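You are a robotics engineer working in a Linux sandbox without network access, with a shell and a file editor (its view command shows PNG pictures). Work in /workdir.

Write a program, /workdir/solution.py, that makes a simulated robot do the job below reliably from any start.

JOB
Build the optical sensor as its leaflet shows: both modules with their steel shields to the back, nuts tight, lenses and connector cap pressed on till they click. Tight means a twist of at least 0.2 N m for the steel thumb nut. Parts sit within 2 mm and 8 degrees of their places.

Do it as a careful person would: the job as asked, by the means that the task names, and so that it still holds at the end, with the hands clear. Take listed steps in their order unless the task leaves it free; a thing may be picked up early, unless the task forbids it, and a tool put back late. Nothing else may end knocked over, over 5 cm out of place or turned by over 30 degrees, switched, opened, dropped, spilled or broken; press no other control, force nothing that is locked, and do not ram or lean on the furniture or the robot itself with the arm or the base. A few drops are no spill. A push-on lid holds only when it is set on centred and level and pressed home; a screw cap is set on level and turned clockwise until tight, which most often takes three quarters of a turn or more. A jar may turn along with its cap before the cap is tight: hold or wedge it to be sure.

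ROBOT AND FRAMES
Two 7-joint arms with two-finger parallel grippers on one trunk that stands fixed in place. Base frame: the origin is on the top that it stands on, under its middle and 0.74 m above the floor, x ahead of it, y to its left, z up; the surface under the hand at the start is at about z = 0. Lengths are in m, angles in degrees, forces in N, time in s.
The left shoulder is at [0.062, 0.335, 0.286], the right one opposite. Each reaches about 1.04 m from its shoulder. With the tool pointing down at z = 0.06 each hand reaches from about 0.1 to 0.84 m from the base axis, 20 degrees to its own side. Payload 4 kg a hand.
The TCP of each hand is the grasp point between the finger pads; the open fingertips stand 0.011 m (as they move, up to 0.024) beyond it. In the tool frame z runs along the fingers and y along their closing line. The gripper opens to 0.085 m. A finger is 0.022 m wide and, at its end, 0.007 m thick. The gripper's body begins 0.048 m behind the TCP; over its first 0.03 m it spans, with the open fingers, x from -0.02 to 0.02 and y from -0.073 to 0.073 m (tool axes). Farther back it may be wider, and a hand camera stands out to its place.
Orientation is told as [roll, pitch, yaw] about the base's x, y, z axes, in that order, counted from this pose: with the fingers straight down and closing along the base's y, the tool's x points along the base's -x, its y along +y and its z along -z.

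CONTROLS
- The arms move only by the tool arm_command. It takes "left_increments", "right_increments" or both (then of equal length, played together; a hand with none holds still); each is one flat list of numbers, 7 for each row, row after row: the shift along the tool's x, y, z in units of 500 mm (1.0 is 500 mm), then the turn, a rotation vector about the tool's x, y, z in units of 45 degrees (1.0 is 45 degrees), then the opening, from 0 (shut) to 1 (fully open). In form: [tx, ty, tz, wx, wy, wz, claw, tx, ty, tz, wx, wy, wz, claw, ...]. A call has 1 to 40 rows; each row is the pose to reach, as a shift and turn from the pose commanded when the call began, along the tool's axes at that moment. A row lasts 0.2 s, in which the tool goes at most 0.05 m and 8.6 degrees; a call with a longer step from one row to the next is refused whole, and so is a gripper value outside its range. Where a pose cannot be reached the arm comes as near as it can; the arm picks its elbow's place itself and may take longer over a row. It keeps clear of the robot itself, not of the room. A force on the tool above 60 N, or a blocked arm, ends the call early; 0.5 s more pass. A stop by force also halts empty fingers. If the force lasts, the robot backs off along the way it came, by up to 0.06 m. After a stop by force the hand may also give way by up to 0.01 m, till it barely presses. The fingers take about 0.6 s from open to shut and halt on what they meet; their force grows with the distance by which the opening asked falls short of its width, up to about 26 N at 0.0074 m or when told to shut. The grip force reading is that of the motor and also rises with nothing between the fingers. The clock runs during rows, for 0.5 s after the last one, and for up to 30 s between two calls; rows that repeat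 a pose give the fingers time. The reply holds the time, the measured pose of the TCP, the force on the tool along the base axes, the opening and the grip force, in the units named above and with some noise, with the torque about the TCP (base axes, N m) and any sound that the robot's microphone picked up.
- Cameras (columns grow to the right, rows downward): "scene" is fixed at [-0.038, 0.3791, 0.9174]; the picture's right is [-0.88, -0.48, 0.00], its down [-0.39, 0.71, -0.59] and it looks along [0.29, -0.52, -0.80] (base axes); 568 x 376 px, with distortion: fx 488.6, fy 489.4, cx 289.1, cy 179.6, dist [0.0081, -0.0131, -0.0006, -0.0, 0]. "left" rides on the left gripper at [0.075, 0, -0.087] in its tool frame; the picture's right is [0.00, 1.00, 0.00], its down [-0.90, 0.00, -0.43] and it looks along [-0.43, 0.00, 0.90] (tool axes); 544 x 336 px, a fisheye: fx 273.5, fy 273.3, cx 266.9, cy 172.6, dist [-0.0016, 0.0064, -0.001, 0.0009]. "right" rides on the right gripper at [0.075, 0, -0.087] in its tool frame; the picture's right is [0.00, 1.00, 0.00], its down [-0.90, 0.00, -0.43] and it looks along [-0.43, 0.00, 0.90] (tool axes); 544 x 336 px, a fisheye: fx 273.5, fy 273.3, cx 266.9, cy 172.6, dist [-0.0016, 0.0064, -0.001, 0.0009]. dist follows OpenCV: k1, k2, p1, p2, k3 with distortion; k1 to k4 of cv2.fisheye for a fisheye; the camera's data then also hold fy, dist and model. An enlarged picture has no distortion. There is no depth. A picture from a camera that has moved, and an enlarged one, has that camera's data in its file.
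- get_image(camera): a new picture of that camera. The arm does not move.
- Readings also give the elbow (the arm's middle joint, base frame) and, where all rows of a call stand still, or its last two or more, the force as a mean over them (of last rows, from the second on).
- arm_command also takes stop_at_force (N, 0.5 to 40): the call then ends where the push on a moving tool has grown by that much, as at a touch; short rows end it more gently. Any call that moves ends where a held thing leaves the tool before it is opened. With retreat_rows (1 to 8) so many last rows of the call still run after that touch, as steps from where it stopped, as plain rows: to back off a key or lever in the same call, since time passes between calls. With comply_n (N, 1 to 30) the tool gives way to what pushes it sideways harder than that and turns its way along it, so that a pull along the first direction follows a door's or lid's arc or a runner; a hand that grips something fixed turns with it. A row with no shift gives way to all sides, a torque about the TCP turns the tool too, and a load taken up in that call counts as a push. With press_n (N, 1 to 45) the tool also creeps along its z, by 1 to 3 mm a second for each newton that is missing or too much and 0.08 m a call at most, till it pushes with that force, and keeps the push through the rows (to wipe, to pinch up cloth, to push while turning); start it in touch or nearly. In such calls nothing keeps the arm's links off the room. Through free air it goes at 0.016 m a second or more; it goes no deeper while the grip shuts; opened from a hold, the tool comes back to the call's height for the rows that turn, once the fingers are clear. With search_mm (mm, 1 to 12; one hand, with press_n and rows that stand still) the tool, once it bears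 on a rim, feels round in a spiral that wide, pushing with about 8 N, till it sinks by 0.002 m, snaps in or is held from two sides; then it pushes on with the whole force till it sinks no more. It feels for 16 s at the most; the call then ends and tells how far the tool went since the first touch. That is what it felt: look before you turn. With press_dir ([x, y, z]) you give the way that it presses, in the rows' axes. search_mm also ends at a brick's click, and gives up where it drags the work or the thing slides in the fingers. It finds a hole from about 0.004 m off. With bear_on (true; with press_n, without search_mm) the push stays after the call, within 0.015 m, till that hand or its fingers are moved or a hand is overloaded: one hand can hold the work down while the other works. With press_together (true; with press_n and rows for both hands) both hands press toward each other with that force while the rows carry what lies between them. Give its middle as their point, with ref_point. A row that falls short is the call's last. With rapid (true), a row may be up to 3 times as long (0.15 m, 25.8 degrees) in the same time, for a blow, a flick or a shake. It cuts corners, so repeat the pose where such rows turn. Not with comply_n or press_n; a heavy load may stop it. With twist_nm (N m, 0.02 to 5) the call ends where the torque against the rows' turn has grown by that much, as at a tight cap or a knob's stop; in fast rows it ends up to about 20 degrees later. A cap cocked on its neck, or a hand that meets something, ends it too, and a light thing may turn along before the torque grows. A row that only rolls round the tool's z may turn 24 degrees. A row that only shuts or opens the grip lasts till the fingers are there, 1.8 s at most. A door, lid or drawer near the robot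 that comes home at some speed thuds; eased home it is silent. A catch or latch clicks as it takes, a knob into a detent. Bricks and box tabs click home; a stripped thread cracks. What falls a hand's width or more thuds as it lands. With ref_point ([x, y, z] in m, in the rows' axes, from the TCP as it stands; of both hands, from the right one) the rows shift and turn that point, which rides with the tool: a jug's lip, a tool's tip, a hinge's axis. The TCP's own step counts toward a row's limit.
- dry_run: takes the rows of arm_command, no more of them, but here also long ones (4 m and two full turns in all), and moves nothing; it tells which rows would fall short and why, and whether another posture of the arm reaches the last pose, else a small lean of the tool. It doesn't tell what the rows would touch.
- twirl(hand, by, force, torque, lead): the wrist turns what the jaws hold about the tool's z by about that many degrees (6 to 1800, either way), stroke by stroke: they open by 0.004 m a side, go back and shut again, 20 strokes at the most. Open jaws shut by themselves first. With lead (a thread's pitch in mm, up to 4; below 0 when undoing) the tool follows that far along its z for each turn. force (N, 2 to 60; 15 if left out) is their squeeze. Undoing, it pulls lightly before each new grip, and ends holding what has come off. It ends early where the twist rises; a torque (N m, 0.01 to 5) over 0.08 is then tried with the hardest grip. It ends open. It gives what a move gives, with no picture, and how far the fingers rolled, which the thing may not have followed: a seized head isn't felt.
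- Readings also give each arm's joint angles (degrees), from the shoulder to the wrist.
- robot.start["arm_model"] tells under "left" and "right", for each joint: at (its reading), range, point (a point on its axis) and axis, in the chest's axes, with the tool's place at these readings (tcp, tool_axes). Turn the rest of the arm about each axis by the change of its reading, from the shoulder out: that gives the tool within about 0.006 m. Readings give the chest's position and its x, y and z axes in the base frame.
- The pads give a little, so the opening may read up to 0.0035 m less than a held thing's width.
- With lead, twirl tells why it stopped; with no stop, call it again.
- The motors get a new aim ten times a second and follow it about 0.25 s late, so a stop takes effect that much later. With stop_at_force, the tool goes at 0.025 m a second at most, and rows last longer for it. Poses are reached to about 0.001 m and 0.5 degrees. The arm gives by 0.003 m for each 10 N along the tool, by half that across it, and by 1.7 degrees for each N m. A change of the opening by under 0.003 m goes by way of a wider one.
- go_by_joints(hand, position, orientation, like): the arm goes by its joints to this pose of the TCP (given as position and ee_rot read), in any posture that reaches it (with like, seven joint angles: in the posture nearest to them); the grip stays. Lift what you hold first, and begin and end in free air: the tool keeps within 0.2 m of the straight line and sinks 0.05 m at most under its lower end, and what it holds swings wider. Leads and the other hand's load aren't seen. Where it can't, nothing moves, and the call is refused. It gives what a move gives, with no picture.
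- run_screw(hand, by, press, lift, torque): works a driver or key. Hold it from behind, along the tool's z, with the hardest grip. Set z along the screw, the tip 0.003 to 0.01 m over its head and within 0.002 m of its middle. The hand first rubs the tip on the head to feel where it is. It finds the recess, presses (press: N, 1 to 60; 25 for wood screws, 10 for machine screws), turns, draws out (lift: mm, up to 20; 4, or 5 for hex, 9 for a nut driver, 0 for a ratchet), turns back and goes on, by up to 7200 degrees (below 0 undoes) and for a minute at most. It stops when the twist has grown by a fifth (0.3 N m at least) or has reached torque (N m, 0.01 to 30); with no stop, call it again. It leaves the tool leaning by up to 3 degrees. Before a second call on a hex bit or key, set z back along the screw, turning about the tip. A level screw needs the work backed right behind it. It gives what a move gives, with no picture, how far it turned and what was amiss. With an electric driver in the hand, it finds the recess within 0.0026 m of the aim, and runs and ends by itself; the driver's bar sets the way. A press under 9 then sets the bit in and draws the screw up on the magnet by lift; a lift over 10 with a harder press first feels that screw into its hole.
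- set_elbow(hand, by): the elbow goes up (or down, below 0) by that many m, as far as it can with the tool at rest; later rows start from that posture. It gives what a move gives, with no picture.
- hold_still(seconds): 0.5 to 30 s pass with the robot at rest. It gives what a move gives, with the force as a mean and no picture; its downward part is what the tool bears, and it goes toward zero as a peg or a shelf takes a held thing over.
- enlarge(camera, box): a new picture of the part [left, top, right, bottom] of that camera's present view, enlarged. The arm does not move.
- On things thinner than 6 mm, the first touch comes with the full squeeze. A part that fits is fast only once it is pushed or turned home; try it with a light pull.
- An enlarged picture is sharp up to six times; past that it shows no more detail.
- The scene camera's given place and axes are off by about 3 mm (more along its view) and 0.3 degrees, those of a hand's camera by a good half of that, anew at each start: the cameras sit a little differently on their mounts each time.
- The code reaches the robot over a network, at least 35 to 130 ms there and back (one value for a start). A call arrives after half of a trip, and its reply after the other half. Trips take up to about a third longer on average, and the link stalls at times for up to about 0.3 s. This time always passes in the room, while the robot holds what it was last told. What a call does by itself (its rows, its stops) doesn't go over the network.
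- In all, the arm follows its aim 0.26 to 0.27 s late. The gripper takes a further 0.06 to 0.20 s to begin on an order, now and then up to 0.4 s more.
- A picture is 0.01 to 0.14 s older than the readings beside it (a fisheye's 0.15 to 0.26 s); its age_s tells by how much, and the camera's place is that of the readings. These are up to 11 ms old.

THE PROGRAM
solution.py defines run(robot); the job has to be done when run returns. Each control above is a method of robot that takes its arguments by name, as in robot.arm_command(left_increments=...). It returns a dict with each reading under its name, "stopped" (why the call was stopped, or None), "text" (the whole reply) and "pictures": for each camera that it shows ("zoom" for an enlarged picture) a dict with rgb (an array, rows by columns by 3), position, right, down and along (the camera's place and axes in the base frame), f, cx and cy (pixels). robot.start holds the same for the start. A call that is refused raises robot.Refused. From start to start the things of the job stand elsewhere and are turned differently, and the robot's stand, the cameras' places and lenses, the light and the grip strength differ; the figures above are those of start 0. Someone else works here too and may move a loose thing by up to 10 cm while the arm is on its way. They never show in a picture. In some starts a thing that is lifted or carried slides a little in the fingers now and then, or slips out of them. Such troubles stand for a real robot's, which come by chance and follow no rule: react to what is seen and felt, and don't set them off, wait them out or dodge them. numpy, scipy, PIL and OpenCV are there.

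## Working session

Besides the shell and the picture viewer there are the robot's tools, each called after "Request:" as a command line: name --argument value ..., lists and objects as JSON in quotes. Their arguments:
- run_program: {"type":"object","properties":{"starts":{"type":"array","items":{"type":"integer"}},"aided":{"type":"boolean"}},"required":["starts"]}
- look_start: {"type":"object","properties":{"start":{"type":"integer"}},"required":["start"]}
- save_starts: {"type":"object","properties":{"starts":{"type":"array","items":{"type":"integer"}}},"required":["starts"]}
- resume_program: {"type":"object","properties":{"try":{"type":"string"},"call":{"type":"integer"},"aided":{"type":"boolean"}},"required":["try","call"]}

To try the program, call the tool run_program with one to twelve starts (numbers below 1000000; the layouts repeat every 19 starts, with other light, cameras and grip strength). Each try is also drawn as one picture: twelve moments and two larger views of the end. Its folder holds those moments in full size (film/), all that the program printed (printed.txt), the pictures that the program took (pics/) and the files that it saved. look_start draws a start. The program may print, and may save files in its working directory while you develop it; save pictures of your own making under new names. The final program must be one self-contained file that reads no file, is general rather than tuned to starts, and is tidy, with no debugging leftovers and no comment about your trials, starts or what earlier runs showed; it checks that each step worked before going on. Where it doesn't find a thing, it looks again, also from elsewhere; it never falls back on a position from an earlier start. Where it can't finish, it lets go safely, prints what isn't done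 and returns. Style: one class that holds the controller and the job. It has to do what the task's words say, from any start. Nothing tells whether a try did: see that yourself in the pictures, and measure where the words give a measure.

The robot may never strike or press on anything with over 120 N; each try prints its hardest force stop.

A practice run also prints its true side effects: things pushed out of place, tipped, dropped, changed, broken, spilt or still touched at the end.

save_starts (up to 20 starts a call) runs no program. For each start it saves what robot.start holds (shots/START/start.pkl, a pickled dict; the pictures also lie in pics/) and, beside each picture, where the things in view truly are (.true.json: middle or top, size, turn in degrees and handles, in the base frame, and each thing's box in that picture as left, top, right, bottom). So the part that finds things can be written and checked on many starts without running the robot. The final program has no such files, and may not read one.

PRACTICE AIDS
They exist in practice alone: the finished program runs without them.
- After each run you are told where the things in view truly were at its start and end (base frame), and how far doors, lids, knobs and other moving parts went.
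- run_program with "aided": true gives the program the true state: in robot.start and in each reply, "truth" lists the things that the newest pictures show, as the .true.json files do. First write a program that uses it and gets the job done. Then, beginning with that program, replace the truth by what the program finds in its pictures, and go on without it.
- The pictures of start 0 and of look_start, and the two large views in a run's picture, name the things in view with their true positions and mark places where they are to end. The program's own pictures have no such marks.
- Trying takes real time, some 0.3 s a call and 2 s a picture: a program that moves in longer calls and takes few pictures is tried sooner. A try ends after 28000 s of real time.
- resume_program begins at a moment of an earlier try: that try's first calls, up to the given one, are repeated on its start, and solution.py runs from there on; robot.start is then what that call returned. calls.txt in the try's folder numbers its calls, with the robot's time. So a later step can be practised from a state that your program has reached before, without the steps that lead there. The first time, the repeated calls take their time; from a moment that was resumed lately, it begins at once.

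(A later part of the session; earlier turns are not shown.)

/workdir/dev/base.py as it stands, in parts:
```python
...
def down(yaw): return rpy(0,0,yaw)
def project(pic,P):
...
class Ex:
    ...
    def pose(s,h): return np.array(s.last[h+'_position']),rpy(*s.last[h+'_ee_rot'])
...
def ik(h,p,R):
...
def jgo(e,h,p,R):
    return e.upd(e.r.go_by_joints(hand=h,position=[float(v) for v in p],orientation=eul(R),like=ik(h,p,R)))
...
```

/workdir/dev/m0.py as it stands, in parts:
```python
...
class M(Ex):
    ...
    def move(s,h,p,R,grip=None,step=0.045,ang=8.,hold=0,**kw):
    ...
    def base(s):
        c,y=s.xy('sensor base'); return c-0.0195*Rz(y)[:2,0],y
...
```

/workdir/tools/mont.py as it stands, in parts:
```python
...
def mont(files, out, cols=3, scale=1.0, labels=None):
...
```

View /workdir/out/m1.png

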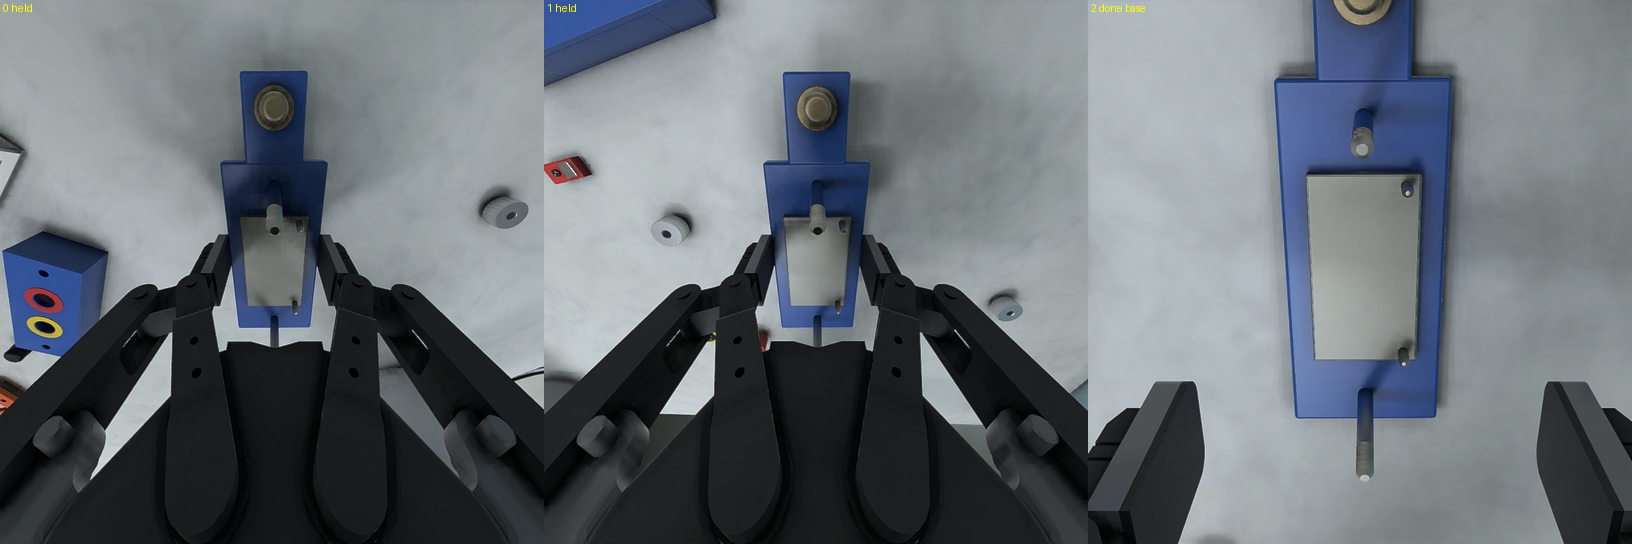

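```bash
cd /workdir; python3 - <<'E'
import pickle,sys,json,glob,numpy as np,cv2
sys.path.insert(0,'tools'); from mont import mont
exec(open('dev/base.py').read())
ims=[]
zs={}
for s in range(19):
    st=pickle.load(open(f'shots/{s}/start.pkl','rb')); c=st['pictures']['scene']
    for t in json.load(open(f'shots/{s}/pics/000_scene.true.json'))['things']:
        zs.setdefault(t['name'],set()).add((t['centre'][2],tuple(t['size'])))
    xs=np.arange(1.1,-0.3,-0.005); ys=np.arange(1.0,-1.0,-0.005); X,Y=np.meshgrid(xs,ys,indexing='ij')
    P=np.c_[X.ravel(),Y.ravel(),0*X.ravel()]; c2={k:v for k,v in c.items() if k!='dist'}
    uv=project(c2,P).astype(np.float32).reshape(*X.shape,2)
    im=cv2.remap(c['rgb'],uv[...,0],uv[...,1],cv2.INTER_LINEAR)
    for x in np.arange(-0.2,1.1,0.2):
        for y in np.arange(-0.8,0.9,0.2): cv2.circle(im,(int((1-y)/0.005),int((1.1-x)/0.005)),1,(255,0,255) if abs(x)<0.01 or abs(y)<0.01 else (0,255,255),-1)
    ims.append(im)
for k,v in zs.items(): print(k,v)
mont(ims,'out/m1.png',5,1,[str(i) for i in range(19)])
E
```

```text
sensor base {(0.028, (0.167, 0.056, 0.056))}
orange gasket {(0.013, (0.128, 0.056, 0.005))}
circuit board {(0.006, (0.072, 0.04, 0.012))}
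light baffle {(0.009, (0.008, 0.033, 0.017))}
sensor hood {(0.015, (0.128, 0.056, 0.03))}
red emitter module {(0.005, (0.015, 0.026, 0.009))}
yellow receiver module {(0.005, (0.015, 0.026, 0.009))}
red lens barrel {(0.009, (0.024, 0.024, 0.018))}
steel thumb nut {(0.008, (0.025, 0.024, 0.015))}
yellow lens barrel {(0.009, (0.024, 0.024, 0.018))}
connector cap {(0.009, (0.02, 0.019, 0.017))}
sensor leaflet {(0.133, (0.42, 0.193, 0.265))}
gasket rest {(0.005, (0.112, 0.062, 0.01))}
```

View /workdir/out/m1.png

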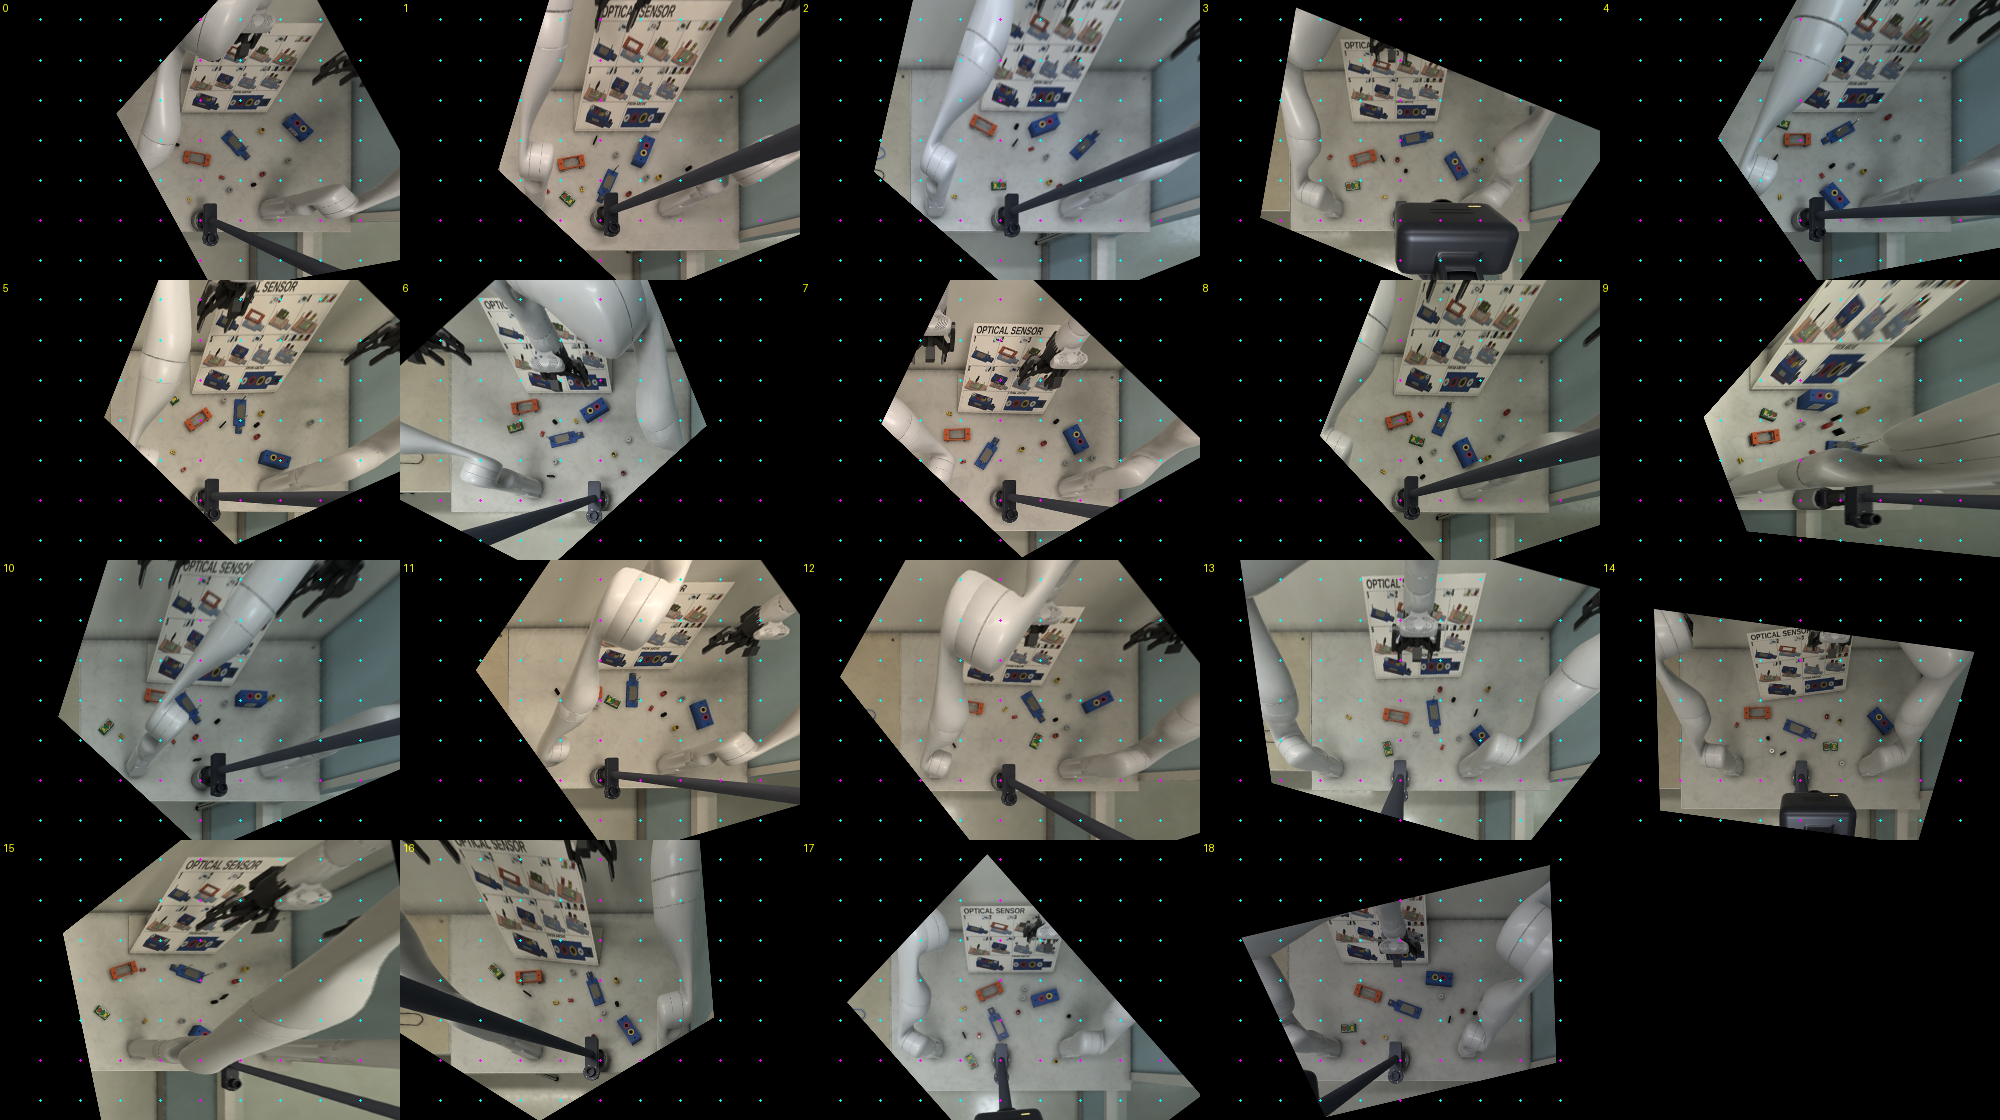

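```bash
cd /workdir; python3 - <<'E'
import pickle,sys,json,glob,numpy as np,cv2
sys.path.insert(0,'tools'); from mont import mont
exec(open('dev/base.py').read())
ims=[];lab=[]
for s in range(19):
    st=pickle.load(open(f'shots/{s}/start.pkl','rb'))
    print(s,st['right_position'],st['right_ee_rot'],st['right_elbow'],st['left_position'],st['left_elbow'])
for s in (6,15,16,10,14,3):
    st=pickle.load(open(f'shots/{s}/start.pkl','rb'))
    for k in ('right',):
        c=st['pictures'][k]; im=c['rgb'].copy()
        for y in (-0.4,-0.5,-0.6,-0.7):
            for x in np.arange(0.1,0.75,0.05):
                u=project(c,[x,y,0])[0]; cv2.circle(im,(int(u[0]),int(u[1])),1,(255,0,255) if y==-0.5 else (0,255,255),-1)
        ims.append(im); lab.append(f'{s} {k}')
mont(ims,'out/m1.png',3,1.1,lab)
E
```

```text
0 [0.4536, -0.2997, 0.3052] [0.0, 0.0, -0.1] [0.2253, -0.5154, 0.626] [0.541, 0.0496, 0.2975] [0.2995, 0.2479, 0.624]
1 [0.4509, -0.3036, 0.2928] [0.0, 0.0, -0.1] [0.2321, -0.5254, 0.6161] [0.4474, 0.1057, 0.3049] [0.2231, 0.3152, 0.6776]
2 [0.4142, -0.4629, 0.2883] [0.0, 0.0, 0.0] [0.1537, -0.3175, 0.6939] [0.543, -0.0253, 0.2975] [0.2974, 0.1686, 0.5933]
3 [0.4482, -0.3632, 0.3172] [0.0, -0.1, 0.0] [0.1783, -0.2124, 0.6727] [0.5413, 0.047, 0.2951] [0.294, 0.2439, 0.6226]
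4 [0.4973, -0.3327, 0.2645] [0.0, -0.1, 0.0] [0.2266, -0.1939, 0.6494] [0.5414, 0.0452, 0.2839] [0.3024, 0.2482, 0.621]
5 [0.4438, -0.443, 0.2379] [0.1, 0.0, -0.1] [0.217, -0.2645, 0.6697] [0.5364, 0.0874, 0.2528] [0.2994, 0.2846, 0.6279]
6 [0.375, 0.0301, 0.2691] [0.0, 0.0, 0.0] [0.1821, -0.2032, 0.668] [0.4236, 0.3982, 0.3111] [0.1817, 0.5946, 0.5903]
7 [0.3761, -0.0044, 0.2646] [0.0, 0.0, -0.1] [0.1739, -0.2226, 0.6743] [0.3954, 0.3732, 0.3331] [0.1471, 0.5644, 0.6217]
8 [0.4065, -0.5045, 0.2857] [0.0, 0.0, 0.0] [0.1638, -0.3328, 0.6916] [0.5433, -0.0069, 0.2859] [0.3092, 0.202, 0.6018]
9 [0.487, -0.4115, 0.3009] [0.0, -0.1, 0.0] [0.2305, -0.2347, 0.6603] [0.376, -0.0086, 0.2417] [0.1666, 0.198, 0.6709]
10 [0.4483, -0.1028, 0.2654] [0.0, 0.0, 0.0] [0.2315, -0.31, 0.6696] [0.4951, 0.3696, 0.2969] [0.2373, 0.194, 0.6421]
11 [0.445, -0.3125, 0.2499] [0.0, 0.0, -0.1] [0.2431, -0.553, 0.5915] [0.4336, 0.153, 0.3319] [0.1854, 0.3385, 0.6883]
12 [0.4973, -0.4263, 0.2459] [0.0, 0.0, 0.0] [0.2428, -0.271, 0.6628] [0.4521, 0.0833, 0.3416] [0.209, 0.284, 0.676]
13 [0.4447, -0.6072, 0.3041] [0.0, 0.0, 0.0] [0.2272, -0.3853, 0.6702] [0.3727, -0.0524, 0.272] [0.1776, 0.1804, 0.6595]
14 [0.4509, -0.0895, 0.3075] [0.0, 0.0, 0.0] [0.2126, -0.2886, 0.6737] [0.5227, 0.4717, 0.2804] [0.2602, 0.3168, 0.6539]
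15 [0.4404, -0.1322, 0.2646] [0.0, 0.0, 0.0] [0.2224, -0.3324, 0.6757] [0.4739, 0.266, 0.2539] [0.2467, 0.4737, 0.634]
16 [0.5366, -0.0871, 0.2551] [0.0, 0.0, -0.1] [0.3002, -0.2853, 0.6275] [0.5106, 0.3639, 0.3084] [0.2289, 0.2233, 0.6551]
17 [0.4364, -0.1457, 0.3061] [0.1, 0.0, -0.1] [0.1995, -0.3396, 0.6823] [0.5368, 0.384, 0.2442] [0.2939, 0.1944, 0.6127]
18 [0.3725, -0.5636, 0.347] [0.0, 0.0, 0.0] [0.1321, -0.362, 0.7004] [0.3718, -0.0573, 0.247] [0.195, 0.1858, 0.6548]
```

View /workdir/out/m1.png

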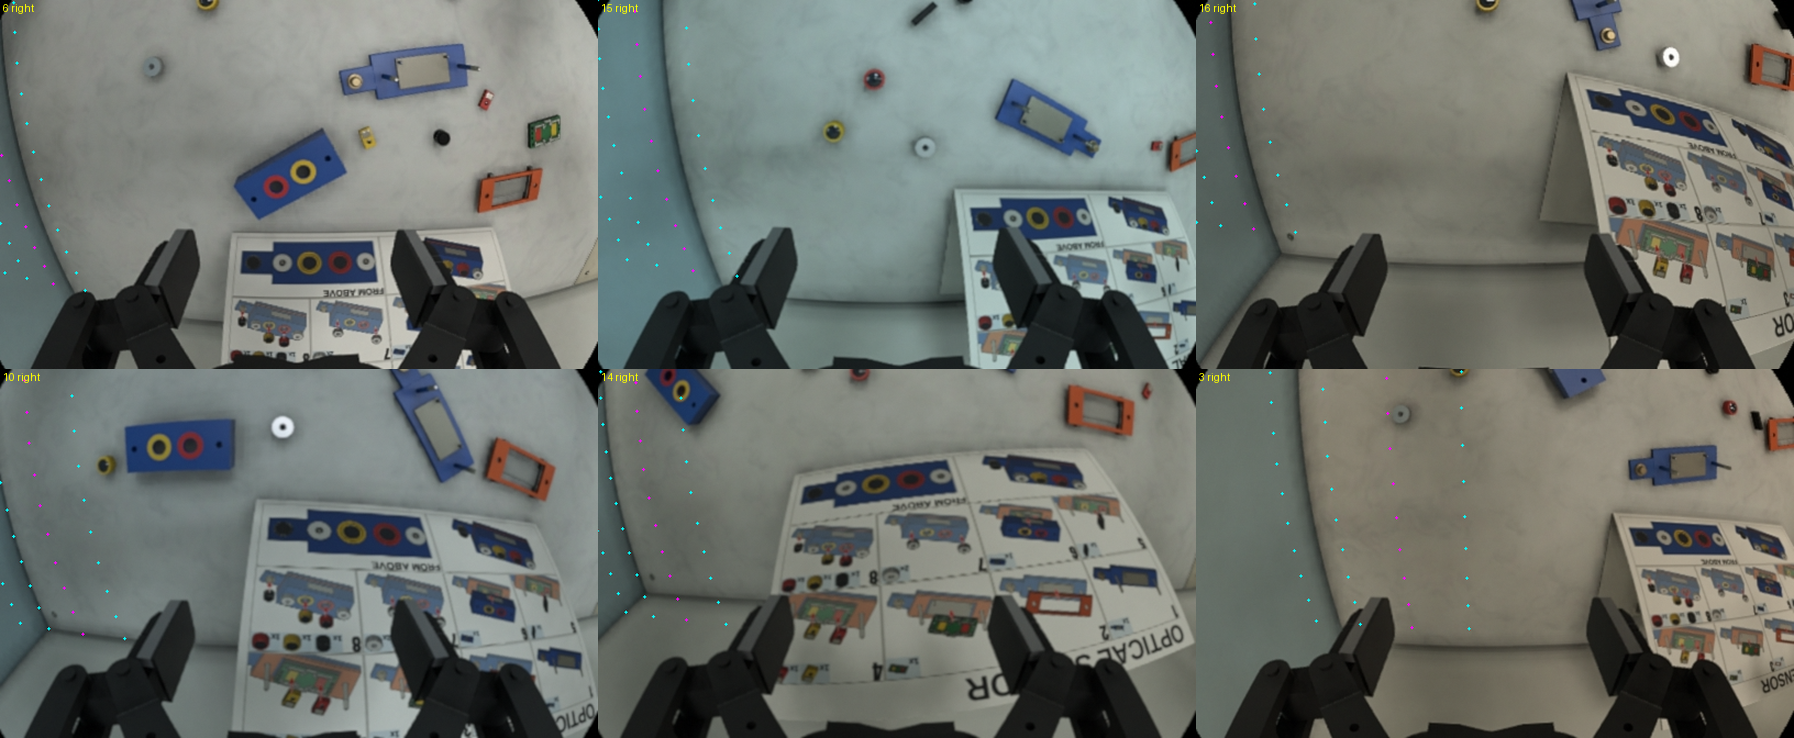

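```bash
cd /workdir; python3 - <<'E'
import pickle,sys,numpy as np,cv2
sys.path.insert(0,'tools'); from mont import mont
exec(open('dev/base.py').read())
S=[(0,0,-.07,.04),(0,0,-.11,.045),(0,0,-.16,.047),(0,0,-.22,.047),(0,0,-.28,.048),(.08,0,-.095,.026),(.05,0,-.115,.015),(-.048,0,-.105,.026),(.06,.025,-.165,.025),(.06,-.025,-.165,.025)]
ims=[]
def circ(im,pic,P,r,col=(0,255,255)):
    u=project(pic,P)[0]; d=(P-pic['position'])@pic['along']; cv2.circle(im,(int(u[0]),int(u[1])),int(r/d*pic['f']),col,1)
for s in (9,16):
    L=pickle.load(open(f'runs/009_start{s}/e5.pkl','rb'))
    for l in L[2:]:
        im=l['pic']['rgb'].copy(); p,R=l['poses']['left']
        for x,y,z,r in S: circ(im,l['pic'],p+R@[x,y,z],r)
        for sg in (1,-1):
            for y,z,r in ((.017+.004,.012,.011),(.017+.008,-.01,.013),(.017+.02,-.035,.016),(.05,-.06,.018)): circ(im,l['pic'],p+R@[0,sg*y,z],r,(255,0,255))
        ims.append(im)
for s in (9,5,16):
    l=pickle.load(open(f'runs/009_start{s}/e5.pkl','rb'))[0]; im=l['pic']['rgb'].copy()
    for x,y,z,r in ((0,0,.03,.06),(.05,0,.1,.025),(-.07,0,.1,.04),(0,0,.1,.025),(0,0,.2,.018),(0,0,.3,.018),(.06,.33,.03,.06),(.06,-.33,.03,.06)):
        if (np.array([x,y,z])-l['pic']['position'])@l['pic']['along']>0.05: circ(im,l['pic'],np.array([x,y,z]),r)
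    ims.append(im)
mont(ims,'out/m1.png',3,1.1)
E
cat > dev/m6.py <<'E'
def run(robot):
    e=M(robot); h='right'
    p,R=e.pose(h); e.move(h,[p[0]-0.1,p[1],0.36],R)
    for p,yaw in (([0.36,-0.3,0.3],180),([0.38,-0.42,0.1],100),([0.2,0.15,0.1],-20),([0.27,-0.2,0.1],80),([0.32,-0.35,0.1],300)):
        t=e.last['t']; q0=np.array(e.last[h+'_joint angles']); q=ik(h,p,down(yaw)); rep=jgo(e,h,p,down(yaw))
        print(round(t,2),round(rep['t'],2),np.round(q,1),rep[h+'_joint angles'],np.abs(q-q0).max().round(),np.round((e.pose(h)[0]-p)*1000,1),rep[h+'_ee_rot'],rep['stopped'])
    e.cmd[h]=(np.array(p),down(yaw))
    rep=e.move(h,np.array(p)+[0.003,0.003,-0.03],down(yaw+2),step=0.01); print(rep[h+'_joint angles'],e.pose(h)[0])
E
cat dev/base.py dev/m0.py dev/m6.py > solution.py
```

```text
(no output)
```

View /workdir/out/m1.png

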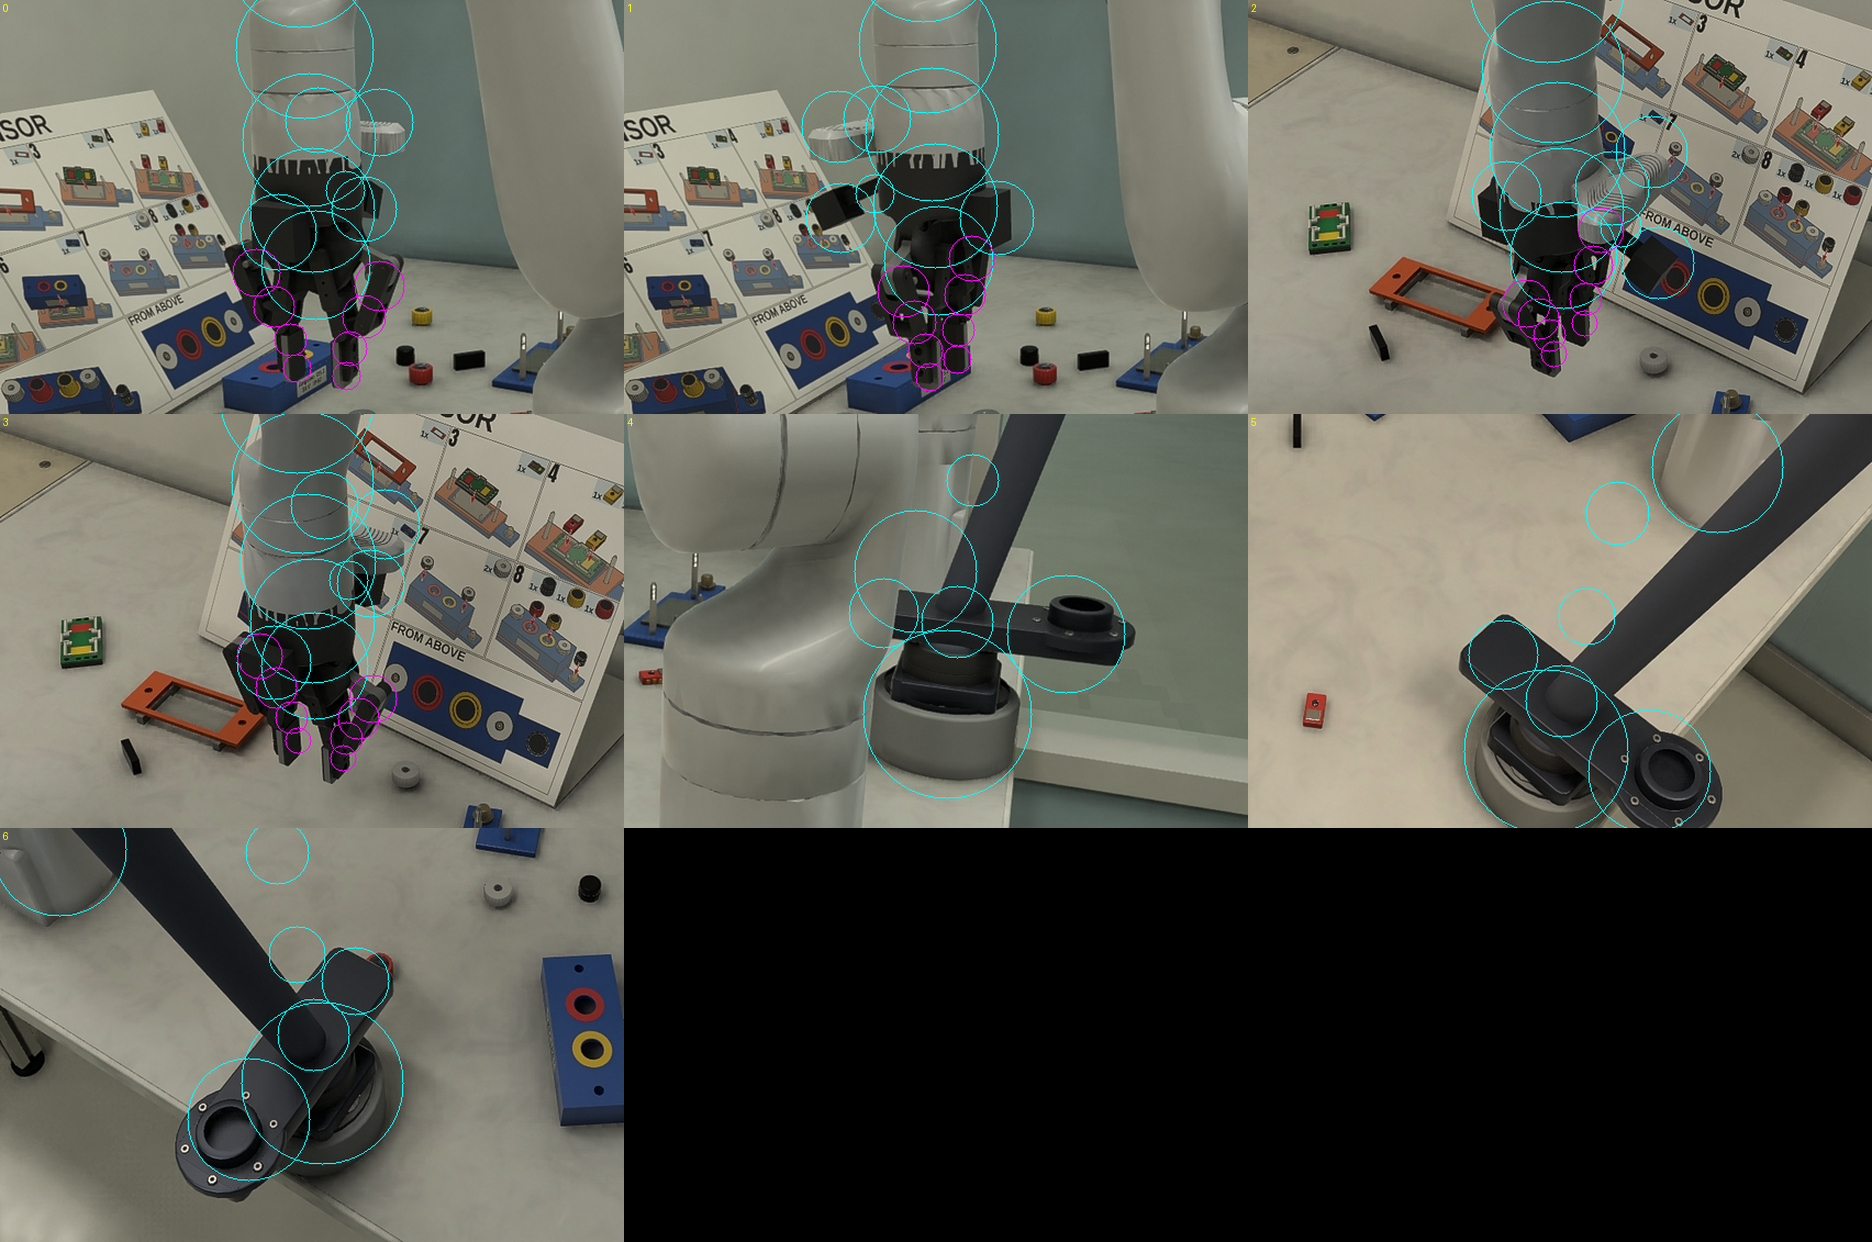

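Request:
run_program --starts '[13]' --aided true

```text
start 13: the program crashed; ended at 12 s after 4 calls; force stops 0; side effects: none; picture: runs/015_start13/film.png
truly, at the start (base frame, m): sensor base middle [0.315, -0.168, 0.028], turned -172.0 degrees; orange gasket middle [0.316, 0.021, 0.013], turned -101.0 degrees; circuit board middle [0.156, 0.064, 0.006], turned -166.0 degrees; light baffle middle [0.333, -0.373, 0.009], turned 70.0 degrees; sensor hood middle [0.197, -0.404, 0.015], turned 39.0 degrees; red emitter module middle [0.164, -0.208, 0.005], turned -115.0 degrees; yellow receiver module middle [0.315, 0.261, 0.005], turned -34.0 degrees; red lens barrel middle [0.448, -0.196, 0.009], turned 28.0 degrees; steel thumb nut middle [0.229, -0.075, 0.008], turned -73.0 degrees; yellow lens barrel middle [0.449, -0.434, 0.009], turned 172.0 degrees; steel thumb nut middle [0.206, -0.29, 0.008], turned 119.0 degrees; connector cap middle [0.398, -0.263, 0.009], turned 36.0 degrees; gasket rest middle [0.316, 0.021, 0.005], turned -101.0 degrees; sensor leaflet middle [0.604, -0.086, 0.133], turned -89.0 degrees
truly, at the end (base frame, m): sensor base middle [0.315, -0.168, 0.028], turned -172.0 degrees; orange gasket middle [0.316, 0.021, 0.013], turned -101.0 degrees; circuit board middle [0.156, 0.064, 0.006], turned -166.0 degrees; light baffle middle [0.333, -0.373, 0.009], turned 70.0 degrees; sensor hood middle [0.197, -0.404, 0.015], turned 39.0 degrees; red emitter module middle [0.164, -0.208, 0.005], turned -115.0 degrees; yellow receiver module middle [0.315, 0.261, 0.005], turned -34.0 degrees; red lens barrel middle [0.448, -0.196, 0.009], turned 28.0 degrees; steel thumb nut middle [0.229, -0.075, 0.008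], turned -73.0 degrees; yellow lens barrel middle [0.449, -0.434, 0.009], turned 172.0 degrees; steel thumb nut middle [0.206, -0.29, 0.008], turned 119.0 degrees; connector cap middle [0.398, -0.263, 0.009], turned 36.0 degrees; gasket rest middle [0.316, 0.021, 0.005], turned -101.0 degrees; sensor leaflet middle [0.604, -0.086, 0.133], turned -89.0 degrees
1.4 8.3 [  5.7   0.4   0.  107.7  -0.   72.   -5.7] [3.3, 0.4, -2.0, 107.5, -0.2, 72.2, -5.4] 123.0 [-0.2  0.4  0.4] [-0.2, -0.1, 179.9] None
8.3 12.0 [-15.7  22.8   0.  124.6  -0.   32.7 -64.3] [-15.2, 22.7, 1.1, 124.4, -0.8, 33.0, -63.1] 59.0 [-0.2 -0.4  0. ] [0.2, -0.1, 100.1] None
Traceback (most recent call last):
  File "solution.py", line 168, in run
    t=e.last['t']; q0=np.array(e.last[h+'_joint angles']); q=ik(h,p,down(yaw)); rep=jgo(e,h,p,down(yaw))
                                                                                    ~~~^^^^^^^^^^^^^^^^^
  File "solution.py", line 72, in jgo
    return e.upd(e.r.go_by_joints(hand=h,position=[float(v) for v in p],orientation=eul(R),like=ik(h,p,R)))
                 ~~~~~~~~~~~~~~~~^^^^^^^^^^^^^^^^^^^^^^^^^^^^^^^^^^^^^^^^^^^^^^^^^^^^^^^^^^^^^^^^^^^^^^^^^
Refused: it found no way there; nothing moved
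```

```bash
cd /workdir; sed -i "s/    p,R=e.pose(h); e.move(h,\[p\[0\]-0.1/    park(e,'left'); p,R=e.pose(h); e.move(h,[p[0]-0.1/" dev/m6.py; cat dev/base.py dev/m0.py dev/m6.py > solution.py; ls runs/015_start13/film
```

```text
00_0s.png
01_0s.png
02_0s.png
03_8s.png
04_8s.png
05_8s.png
06_8s.png
07_8s.png
08_8s.png
09_12s.png
10_12s.png
11_12s.png
```

Request:
run_program --starts '[13]' --aided true

```text
start 13: the program ran to its end; ended at 54 s after 9 calls; force stops 0; side effects: none; picture: runs/016_start13/film.png
truly, at the start (base frame, m): sensor base middle [0.315, -0.168, 0.028], turned -172.0 degrees; orange gasket middle [0.316, 0.021, 0.013], turned -101.0 degrees; circuit board middle [0.156, 0.064, 0.006], turned -166.0 degrees; light baffle middle [0.333, -0.373, 0.009], turned 70.0 degrees; sensor hood middle [0.197, -0.404, 0.015], turned 39.0 degrees; red emitter module middle [0.164, -0.208, 0.005], turned -115.0 degrees; yellow receiver module middle [0.315, 0.261, 0.005], turned -34.0 degrees; red lens barrel middle [0.448, -0.196, 0.009], turned 28.0 degrees; steel thumb nut middle [0.229, -0.075, 0.008], turned -73.0 degrees; yellow lens barrel middle [0.449, -0.434, 0.009], turned 172.0 degrees; steel thumb nut middle [0.206, -0.29, 0.008], turned 119.0 degrees; connector cap middle [0.398, -0.263, 0.009], turned 36.0 degrees; gasket rest middle [0.316, 0.021, 0.005], turned -101.0 degrees; sensor leaflet middle [0.604, -0.086, 0.133], turned -89.0 degrees
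truly, at the end (base frame, m): sensor base middle [0.315, -0.168, 0.028], turned -172.0 degrees; orange gasket middle [0.316, 0.021, 0.013], turned -101.0 degrees; circuit board middle [0.156, 0.064, 0.006], turned -166.0 degrees; light baffle middle [0.333, -0.373, 0.009], turned 70.0 degrees; sensor hood middle [0.197, -0.404, 0.015], turned 39.0 degrees; red emitter module middle [0.164, -0.208, 0.005], turned -115.0 degrees; yellow receiver module middle [0.315, 0.261, 0.005], turned -34.0 degrees; red lens barrel middle [0.448, -0.196, 0.009], turned 28.0 degrees; steel thumb nut middle [0.229, -0.075, 0.008], turned -73.0 degrees; yellow lens barrel middle [0.449, -0.434, 0.009], turned 172.0 degrees; steel thumb nut middle [0.206, -0.29, 0.008], turned 119.0 degrees; connector cap middle [0.398, -0.263, 0.009], turned 36.0 degrees; gasket rest middle [0.316, 0.021, 0.005], turned -101.0 degrees; sensor leaflet middle [0.604, -0.086, 0.133], turned -89.0 degrees
7.3 15.1 [  5.7   0.4   0.  107.7  -0.   72.   -5.7] [3.2, 0.5, -2.2, 107.5, 0.1, 72.2, -5.6] 123.0 [-0.3 -0.5 -0.2] [0.1, -0.2, 179.9] None
15.1 18.8 [-15.7  22.8   0.  124.6  -0.   32.7 -64.3] [-14.5, 22.6, 1.7, 124.7, -1.0, 32.6, -63.2] 59.0 [-0.4 -0.2  0.1] [0.0, 0.1, 99.9] None
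18.8 27.1 [73.7 38.6  0.  92.3 -0.  49.1 86.3] [73.7, 38.6, 0.0, 92.0, 0.1, 49.5, 86.3] 149.0 [-0.5  0.5  0.2] [-0.1, -0.1, -19.9] None
27.1 38.8 [  31.8   15.1    0.   139.    -0.    25.9 -131.8] [34.2, 14.8, 3.5, 139.2, -2.3, 25.9, -128.7] 218.0 [ 0.  -0.3  0.4] [0.0, -0.1, 80.1] None
38.8 52.3 [ -4.4  16.4   0.  136.7  -0.   26.9 124.4] [-6.9, 16.5, -2.8, 136.6, 2.0, 26.9, 122.1] 253.0 [-0.1  0.  -0.4] [-0.1, -0.1, -60.3] None
[-4.9, 22.1, -1.2, 138.3, 1.6, 19.7, 124.3] [ 0.3221 -0.347   0.0697]
```

View /workdir/runs/016_start13/film.png

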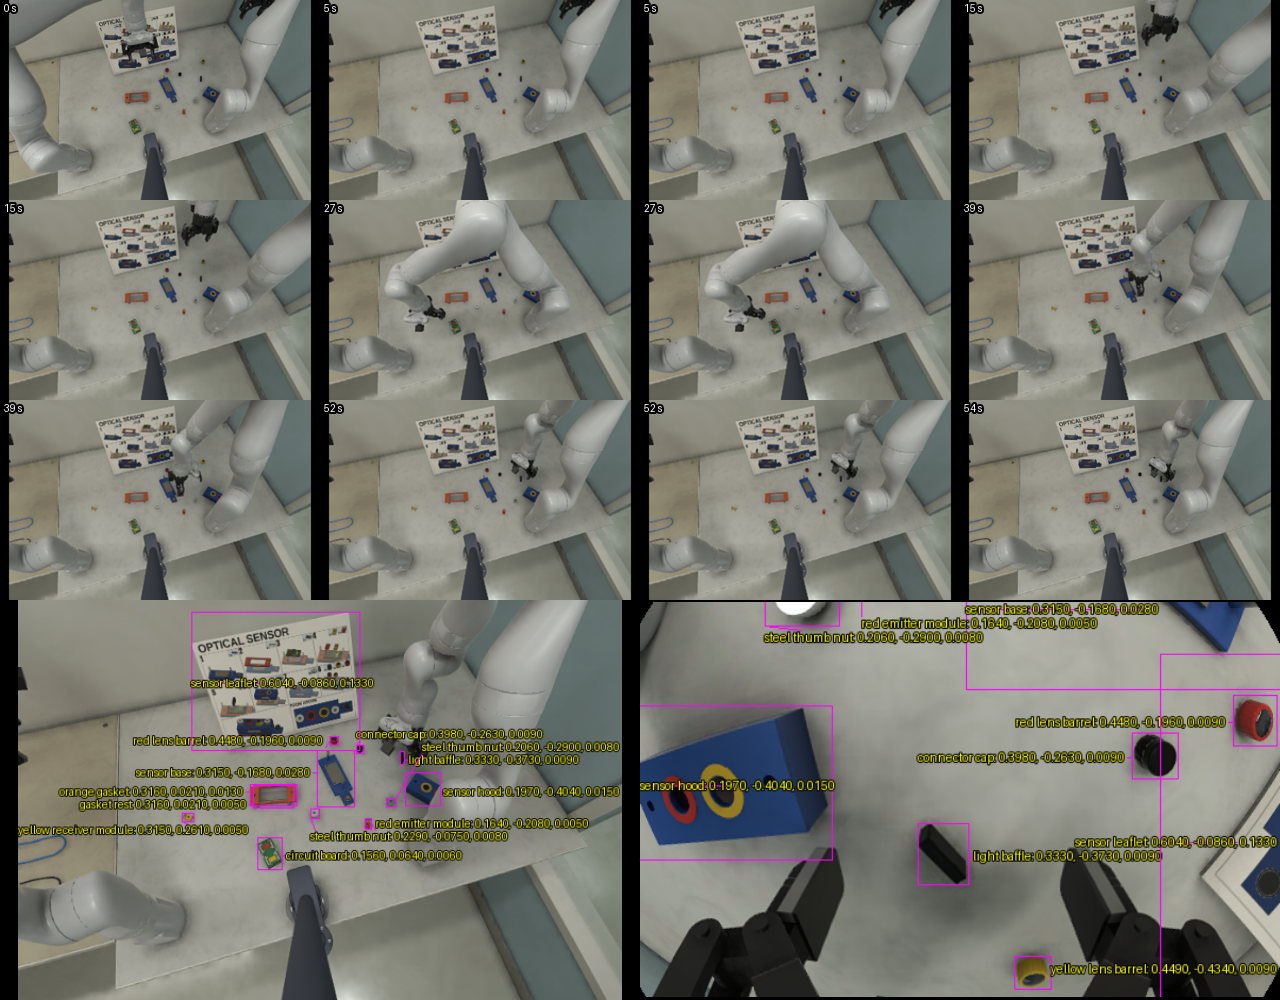

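```bash
mkdir -p /workdir/src; cd /workdir; cat > src/a_head.py <<'E'
import itertools

import cv2
import numpy as np
from scipy.spatial.transform import Rotation

MM = 0.001


# ---------------------------------------------------------------- geometry

def shift(x=0.0, y=0.0, z=0.0):
    pose = np.eye(4)
    pose[:3, 3] = x, y, z
    return pose


def turn(axis, degrees):
    i, j = {"x": (1, 2), "y": (2, 0), "z": (0, 1)}[axis]
    cos, sin = np.cos(np.radians(degrees)), np.sin(np.radians(degrees))
    pose = np.eye(4)
    pose[i, i], pose[i, j], pose[j, i], pose[j, j] = cos, -sin, sin, cos
    return pose


def flat(x, y, z, yaw):
    return shift(x, y, z) @ turn("z", yaw)


def twist(step):
    """The pose for a shift (m) and a rotation vector (rad)."""
    pose = shift(*step[:3])
    pose[:3, :3] = Rotation.from_rotvec(step[3:]).as_matrix()
    return pose


def between(a, b):
    """Shift and rotation vector that lead from pose a to pose b, in a's axes."""
    pose = np.linalg.inv(a) @ b
    return np.r_[pose[:3, 3], Rotation.from_matrix(pose[:3, :3]).as_rotvec()]


def apply(pose, points):
    return np.asarray(points) @ pose[:3, :3].T + pose[:3, 3]


def yaw_of(pose):
    return np.degrees(np.arctan2(pose[1, 0], pose[0, 0]))


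def box(x0, x1, y0, y1, *heights):
    """Corners of an upright box, given in mm."""
    return np.array(list(itertools.product((x0, x1), (y0, y1), heights))) * MM


def disc(x, y, radius, *heights):
    """Points on the rims of an upright cylinder, given in mm."""
    angles = np.linspace(0, 2 * np.pi, 36, endpoint=False)
    return np.array([(x + radius * np.cos(a), y + radius * np.sin(a), z) for z in heights for a in angles]) * MM


# ---------------------------------------------------------------- pictures

HUES = {"red": 30, "orange": 45, "yellow": 76, "green": 165, "blue": 245}


def colour_maps(rgb):
    """For each colour, how much of it each pixel shows, with the table taken as grey."""
    image = cv2.GaussianBlur(rgb.astype(np.float32), (0, 0), 0.8)
    sample = image[::4, ::4].reshape(-1, 3)
    grey = sample[(np.ptp(sample, axis=1) < 0.3 * sample.max(1)) & (sample.max(1) > 60)]
    table = np.median(grey, 0) if len(grey) > 50 else np.full(3, 140, np.float32)
    red, green, blue = (image / table).transpose(2, 0, 1)
    light = (red + green + blue) / 3 + 0.07
    a, b = (red - green) / light, (red + green - 2 * blue) / light / 3 ** 0.5
    maps = {"light": np.log(light), "black": np.clip(1.0 - light - 0.5 * light * np.hypot(a, b), 0, 1)}
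    for name, hue in HUES.items():
        cos, sin = np.float32([np.cos(np.radians(hue)), np.sin(np.radians(hue))])
        maps[name] = np.maximum(0, a * cos + b * sin - np.abs(b * cos - a * sin)) / 2
    return maps


def project(view, points):
    """Pixels and depths of points in a picture without distortion."""
    local = (points - view["pose"][:3, 3]) @ view["pose"][:3, :3]
    depth = np.maximum(local[..., 2], 1e-3)
    return local[..., :2] / depth[..., None] * view["f"] + view["centre"], depth


def on_plane(view, pixels, height):
    """Where the rays through pixels meet a level plane."""
    rays = np.c_[(pixels - view["centre"]) / view["f"], np.ones(len(pixels))] @ view["pose"][:3, :3].T
    origin = view["pose"][:3, 3]
    return origin + rays * ((height - origin[2]) / np.minimum(rays[:, 2:], -1e-3))


def sample(image, pixels):
    """Values at pixels (rows by columns by 2); not a number outside the picture."""
    pixels = np.float32(pixels)
    return cv2.remap(image, pixels[..., 0], pixels[..., 1], cv2.INTER_LINEAR, borderValue=np.nan)


def outline(view, corners, count=56):
    """Points along the outline of a convex shape, and its outward normals in the picture."""
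    pixels = project(view, corners)[0]
    start = cv2.convexHull(np.float32(pixels), returnPoints=False)[:, 0]
    end = np.roll(start, -1)
    sides = pixels[end] - pixels[start]
    lengths = np.hypot(*sides.T) + 1e-9
    ends = np.cumsum(lengths)
    along = (np.arange(count) + 0.5) / count * ends[-1]
    side = np.searchsorted(ends, along)
    back = ((ends[side] - along) / lengths[side])[:, None]
    points = corners[start[side]] * back + corners[end[side]] * (1 - back)
    return points, sides[side, ::-1] * (1, -1) / lengths[side, None]


def find_edges(view, corners, colour, sign, reach):
    """Looks across a shape's outline for the edge of a colour that lies inside (1), outside (-1) or either (0).

    Gives the outline's points, the ways in which they would have to move, how far (m), and the edges' contrast.
    """
    points, normals = outline(view, corners)
    pixels, depth = project(view, points)
    scale = depth / view["f"]
    span = max(reach / scale.mean(), 2.0)
    pace = max(0.5, span / 16)
    steps = np.arange(-span - 2 * pace, span + 2.01 * pace, pace)
    profile = sample(view["maps"][colour], pixels[:, None] + normals[:, None] * steps[:, None])
    slope = np.nan_to_num(profile[:, :-4] - profile[:, 4:])
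    slope, steps = (slope * sign if sign else np.abs(slope)), steps[2:-2]
    peaks = (slope[:, 1:-1] >= slope[:, :-2]) & (slope[:, 1:-1] >= slope[:, 2:])
    best = np.argmax(slope[:, 1:-1] * peaks * np.exp(-0.5 * (steps[1:-1] / span) ** 2), 1) + 1
    rows = np.arange(len(best))
    before, top, after = (slope[rows, best + k] for k in (-1, 0, 1))
    offset = steps[best] + pace * np.clip((before - after) / np.minimum(2 * (before - 2 * top + after), -1e-6), -1, 1)
    lean = np.sum(normals * (pixels - view["centre"]), 1) / view["f"]
    ways = np.c_[normals, -lean] @ view["pose"][:3, :3].T
    return points, ways, offset * scale, top * peaks[rows, best - 1], scale.mean()
E
cat > dev/v1.py <<'E'
import pickle,sys,time
sys.path.insert(0,'/workdir/tools'); from mont import mont
exec(open('/workdir/src/a_head.py').read())
np.set_printoptions(precision=2,suppress=True,linewidth=200)
def mkview(p,corr=np.eye(4)):
    u,_,vt=np.linalg.svd(np.c_[p['right'],p['down'],p['along']]); T=shift(*p['position']); T[:3,:3]=u@vt
    return dict(pose=T@corr,raw=T,f=p['f'],centre=np.array([p['cx'],p['cy']]),maps=colour_maps(p['rgb']),rgb=p['rgb'])
E
cat > /tmp/t.py <<'E'
exec(open('/workdir/dev/v1.py').read())
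L=pickle.load(open('runs/010_start11/m1.pkl','rb'))
ims=[]
for i in (6,15,23,16):
    v=mkview(L[i]['pic']); ims.append(v['rgb'])
    for k in ('red','yellow','green','blue','black'): ims.append(np.repeat(np.uint8(np.clip(v['maps'][k]*255,0,255))[...,None],3,2))
mont(ims,'out/m1.png',6,0.6)
E
python3 /tmp/t.py
```

```text
(no output)
```

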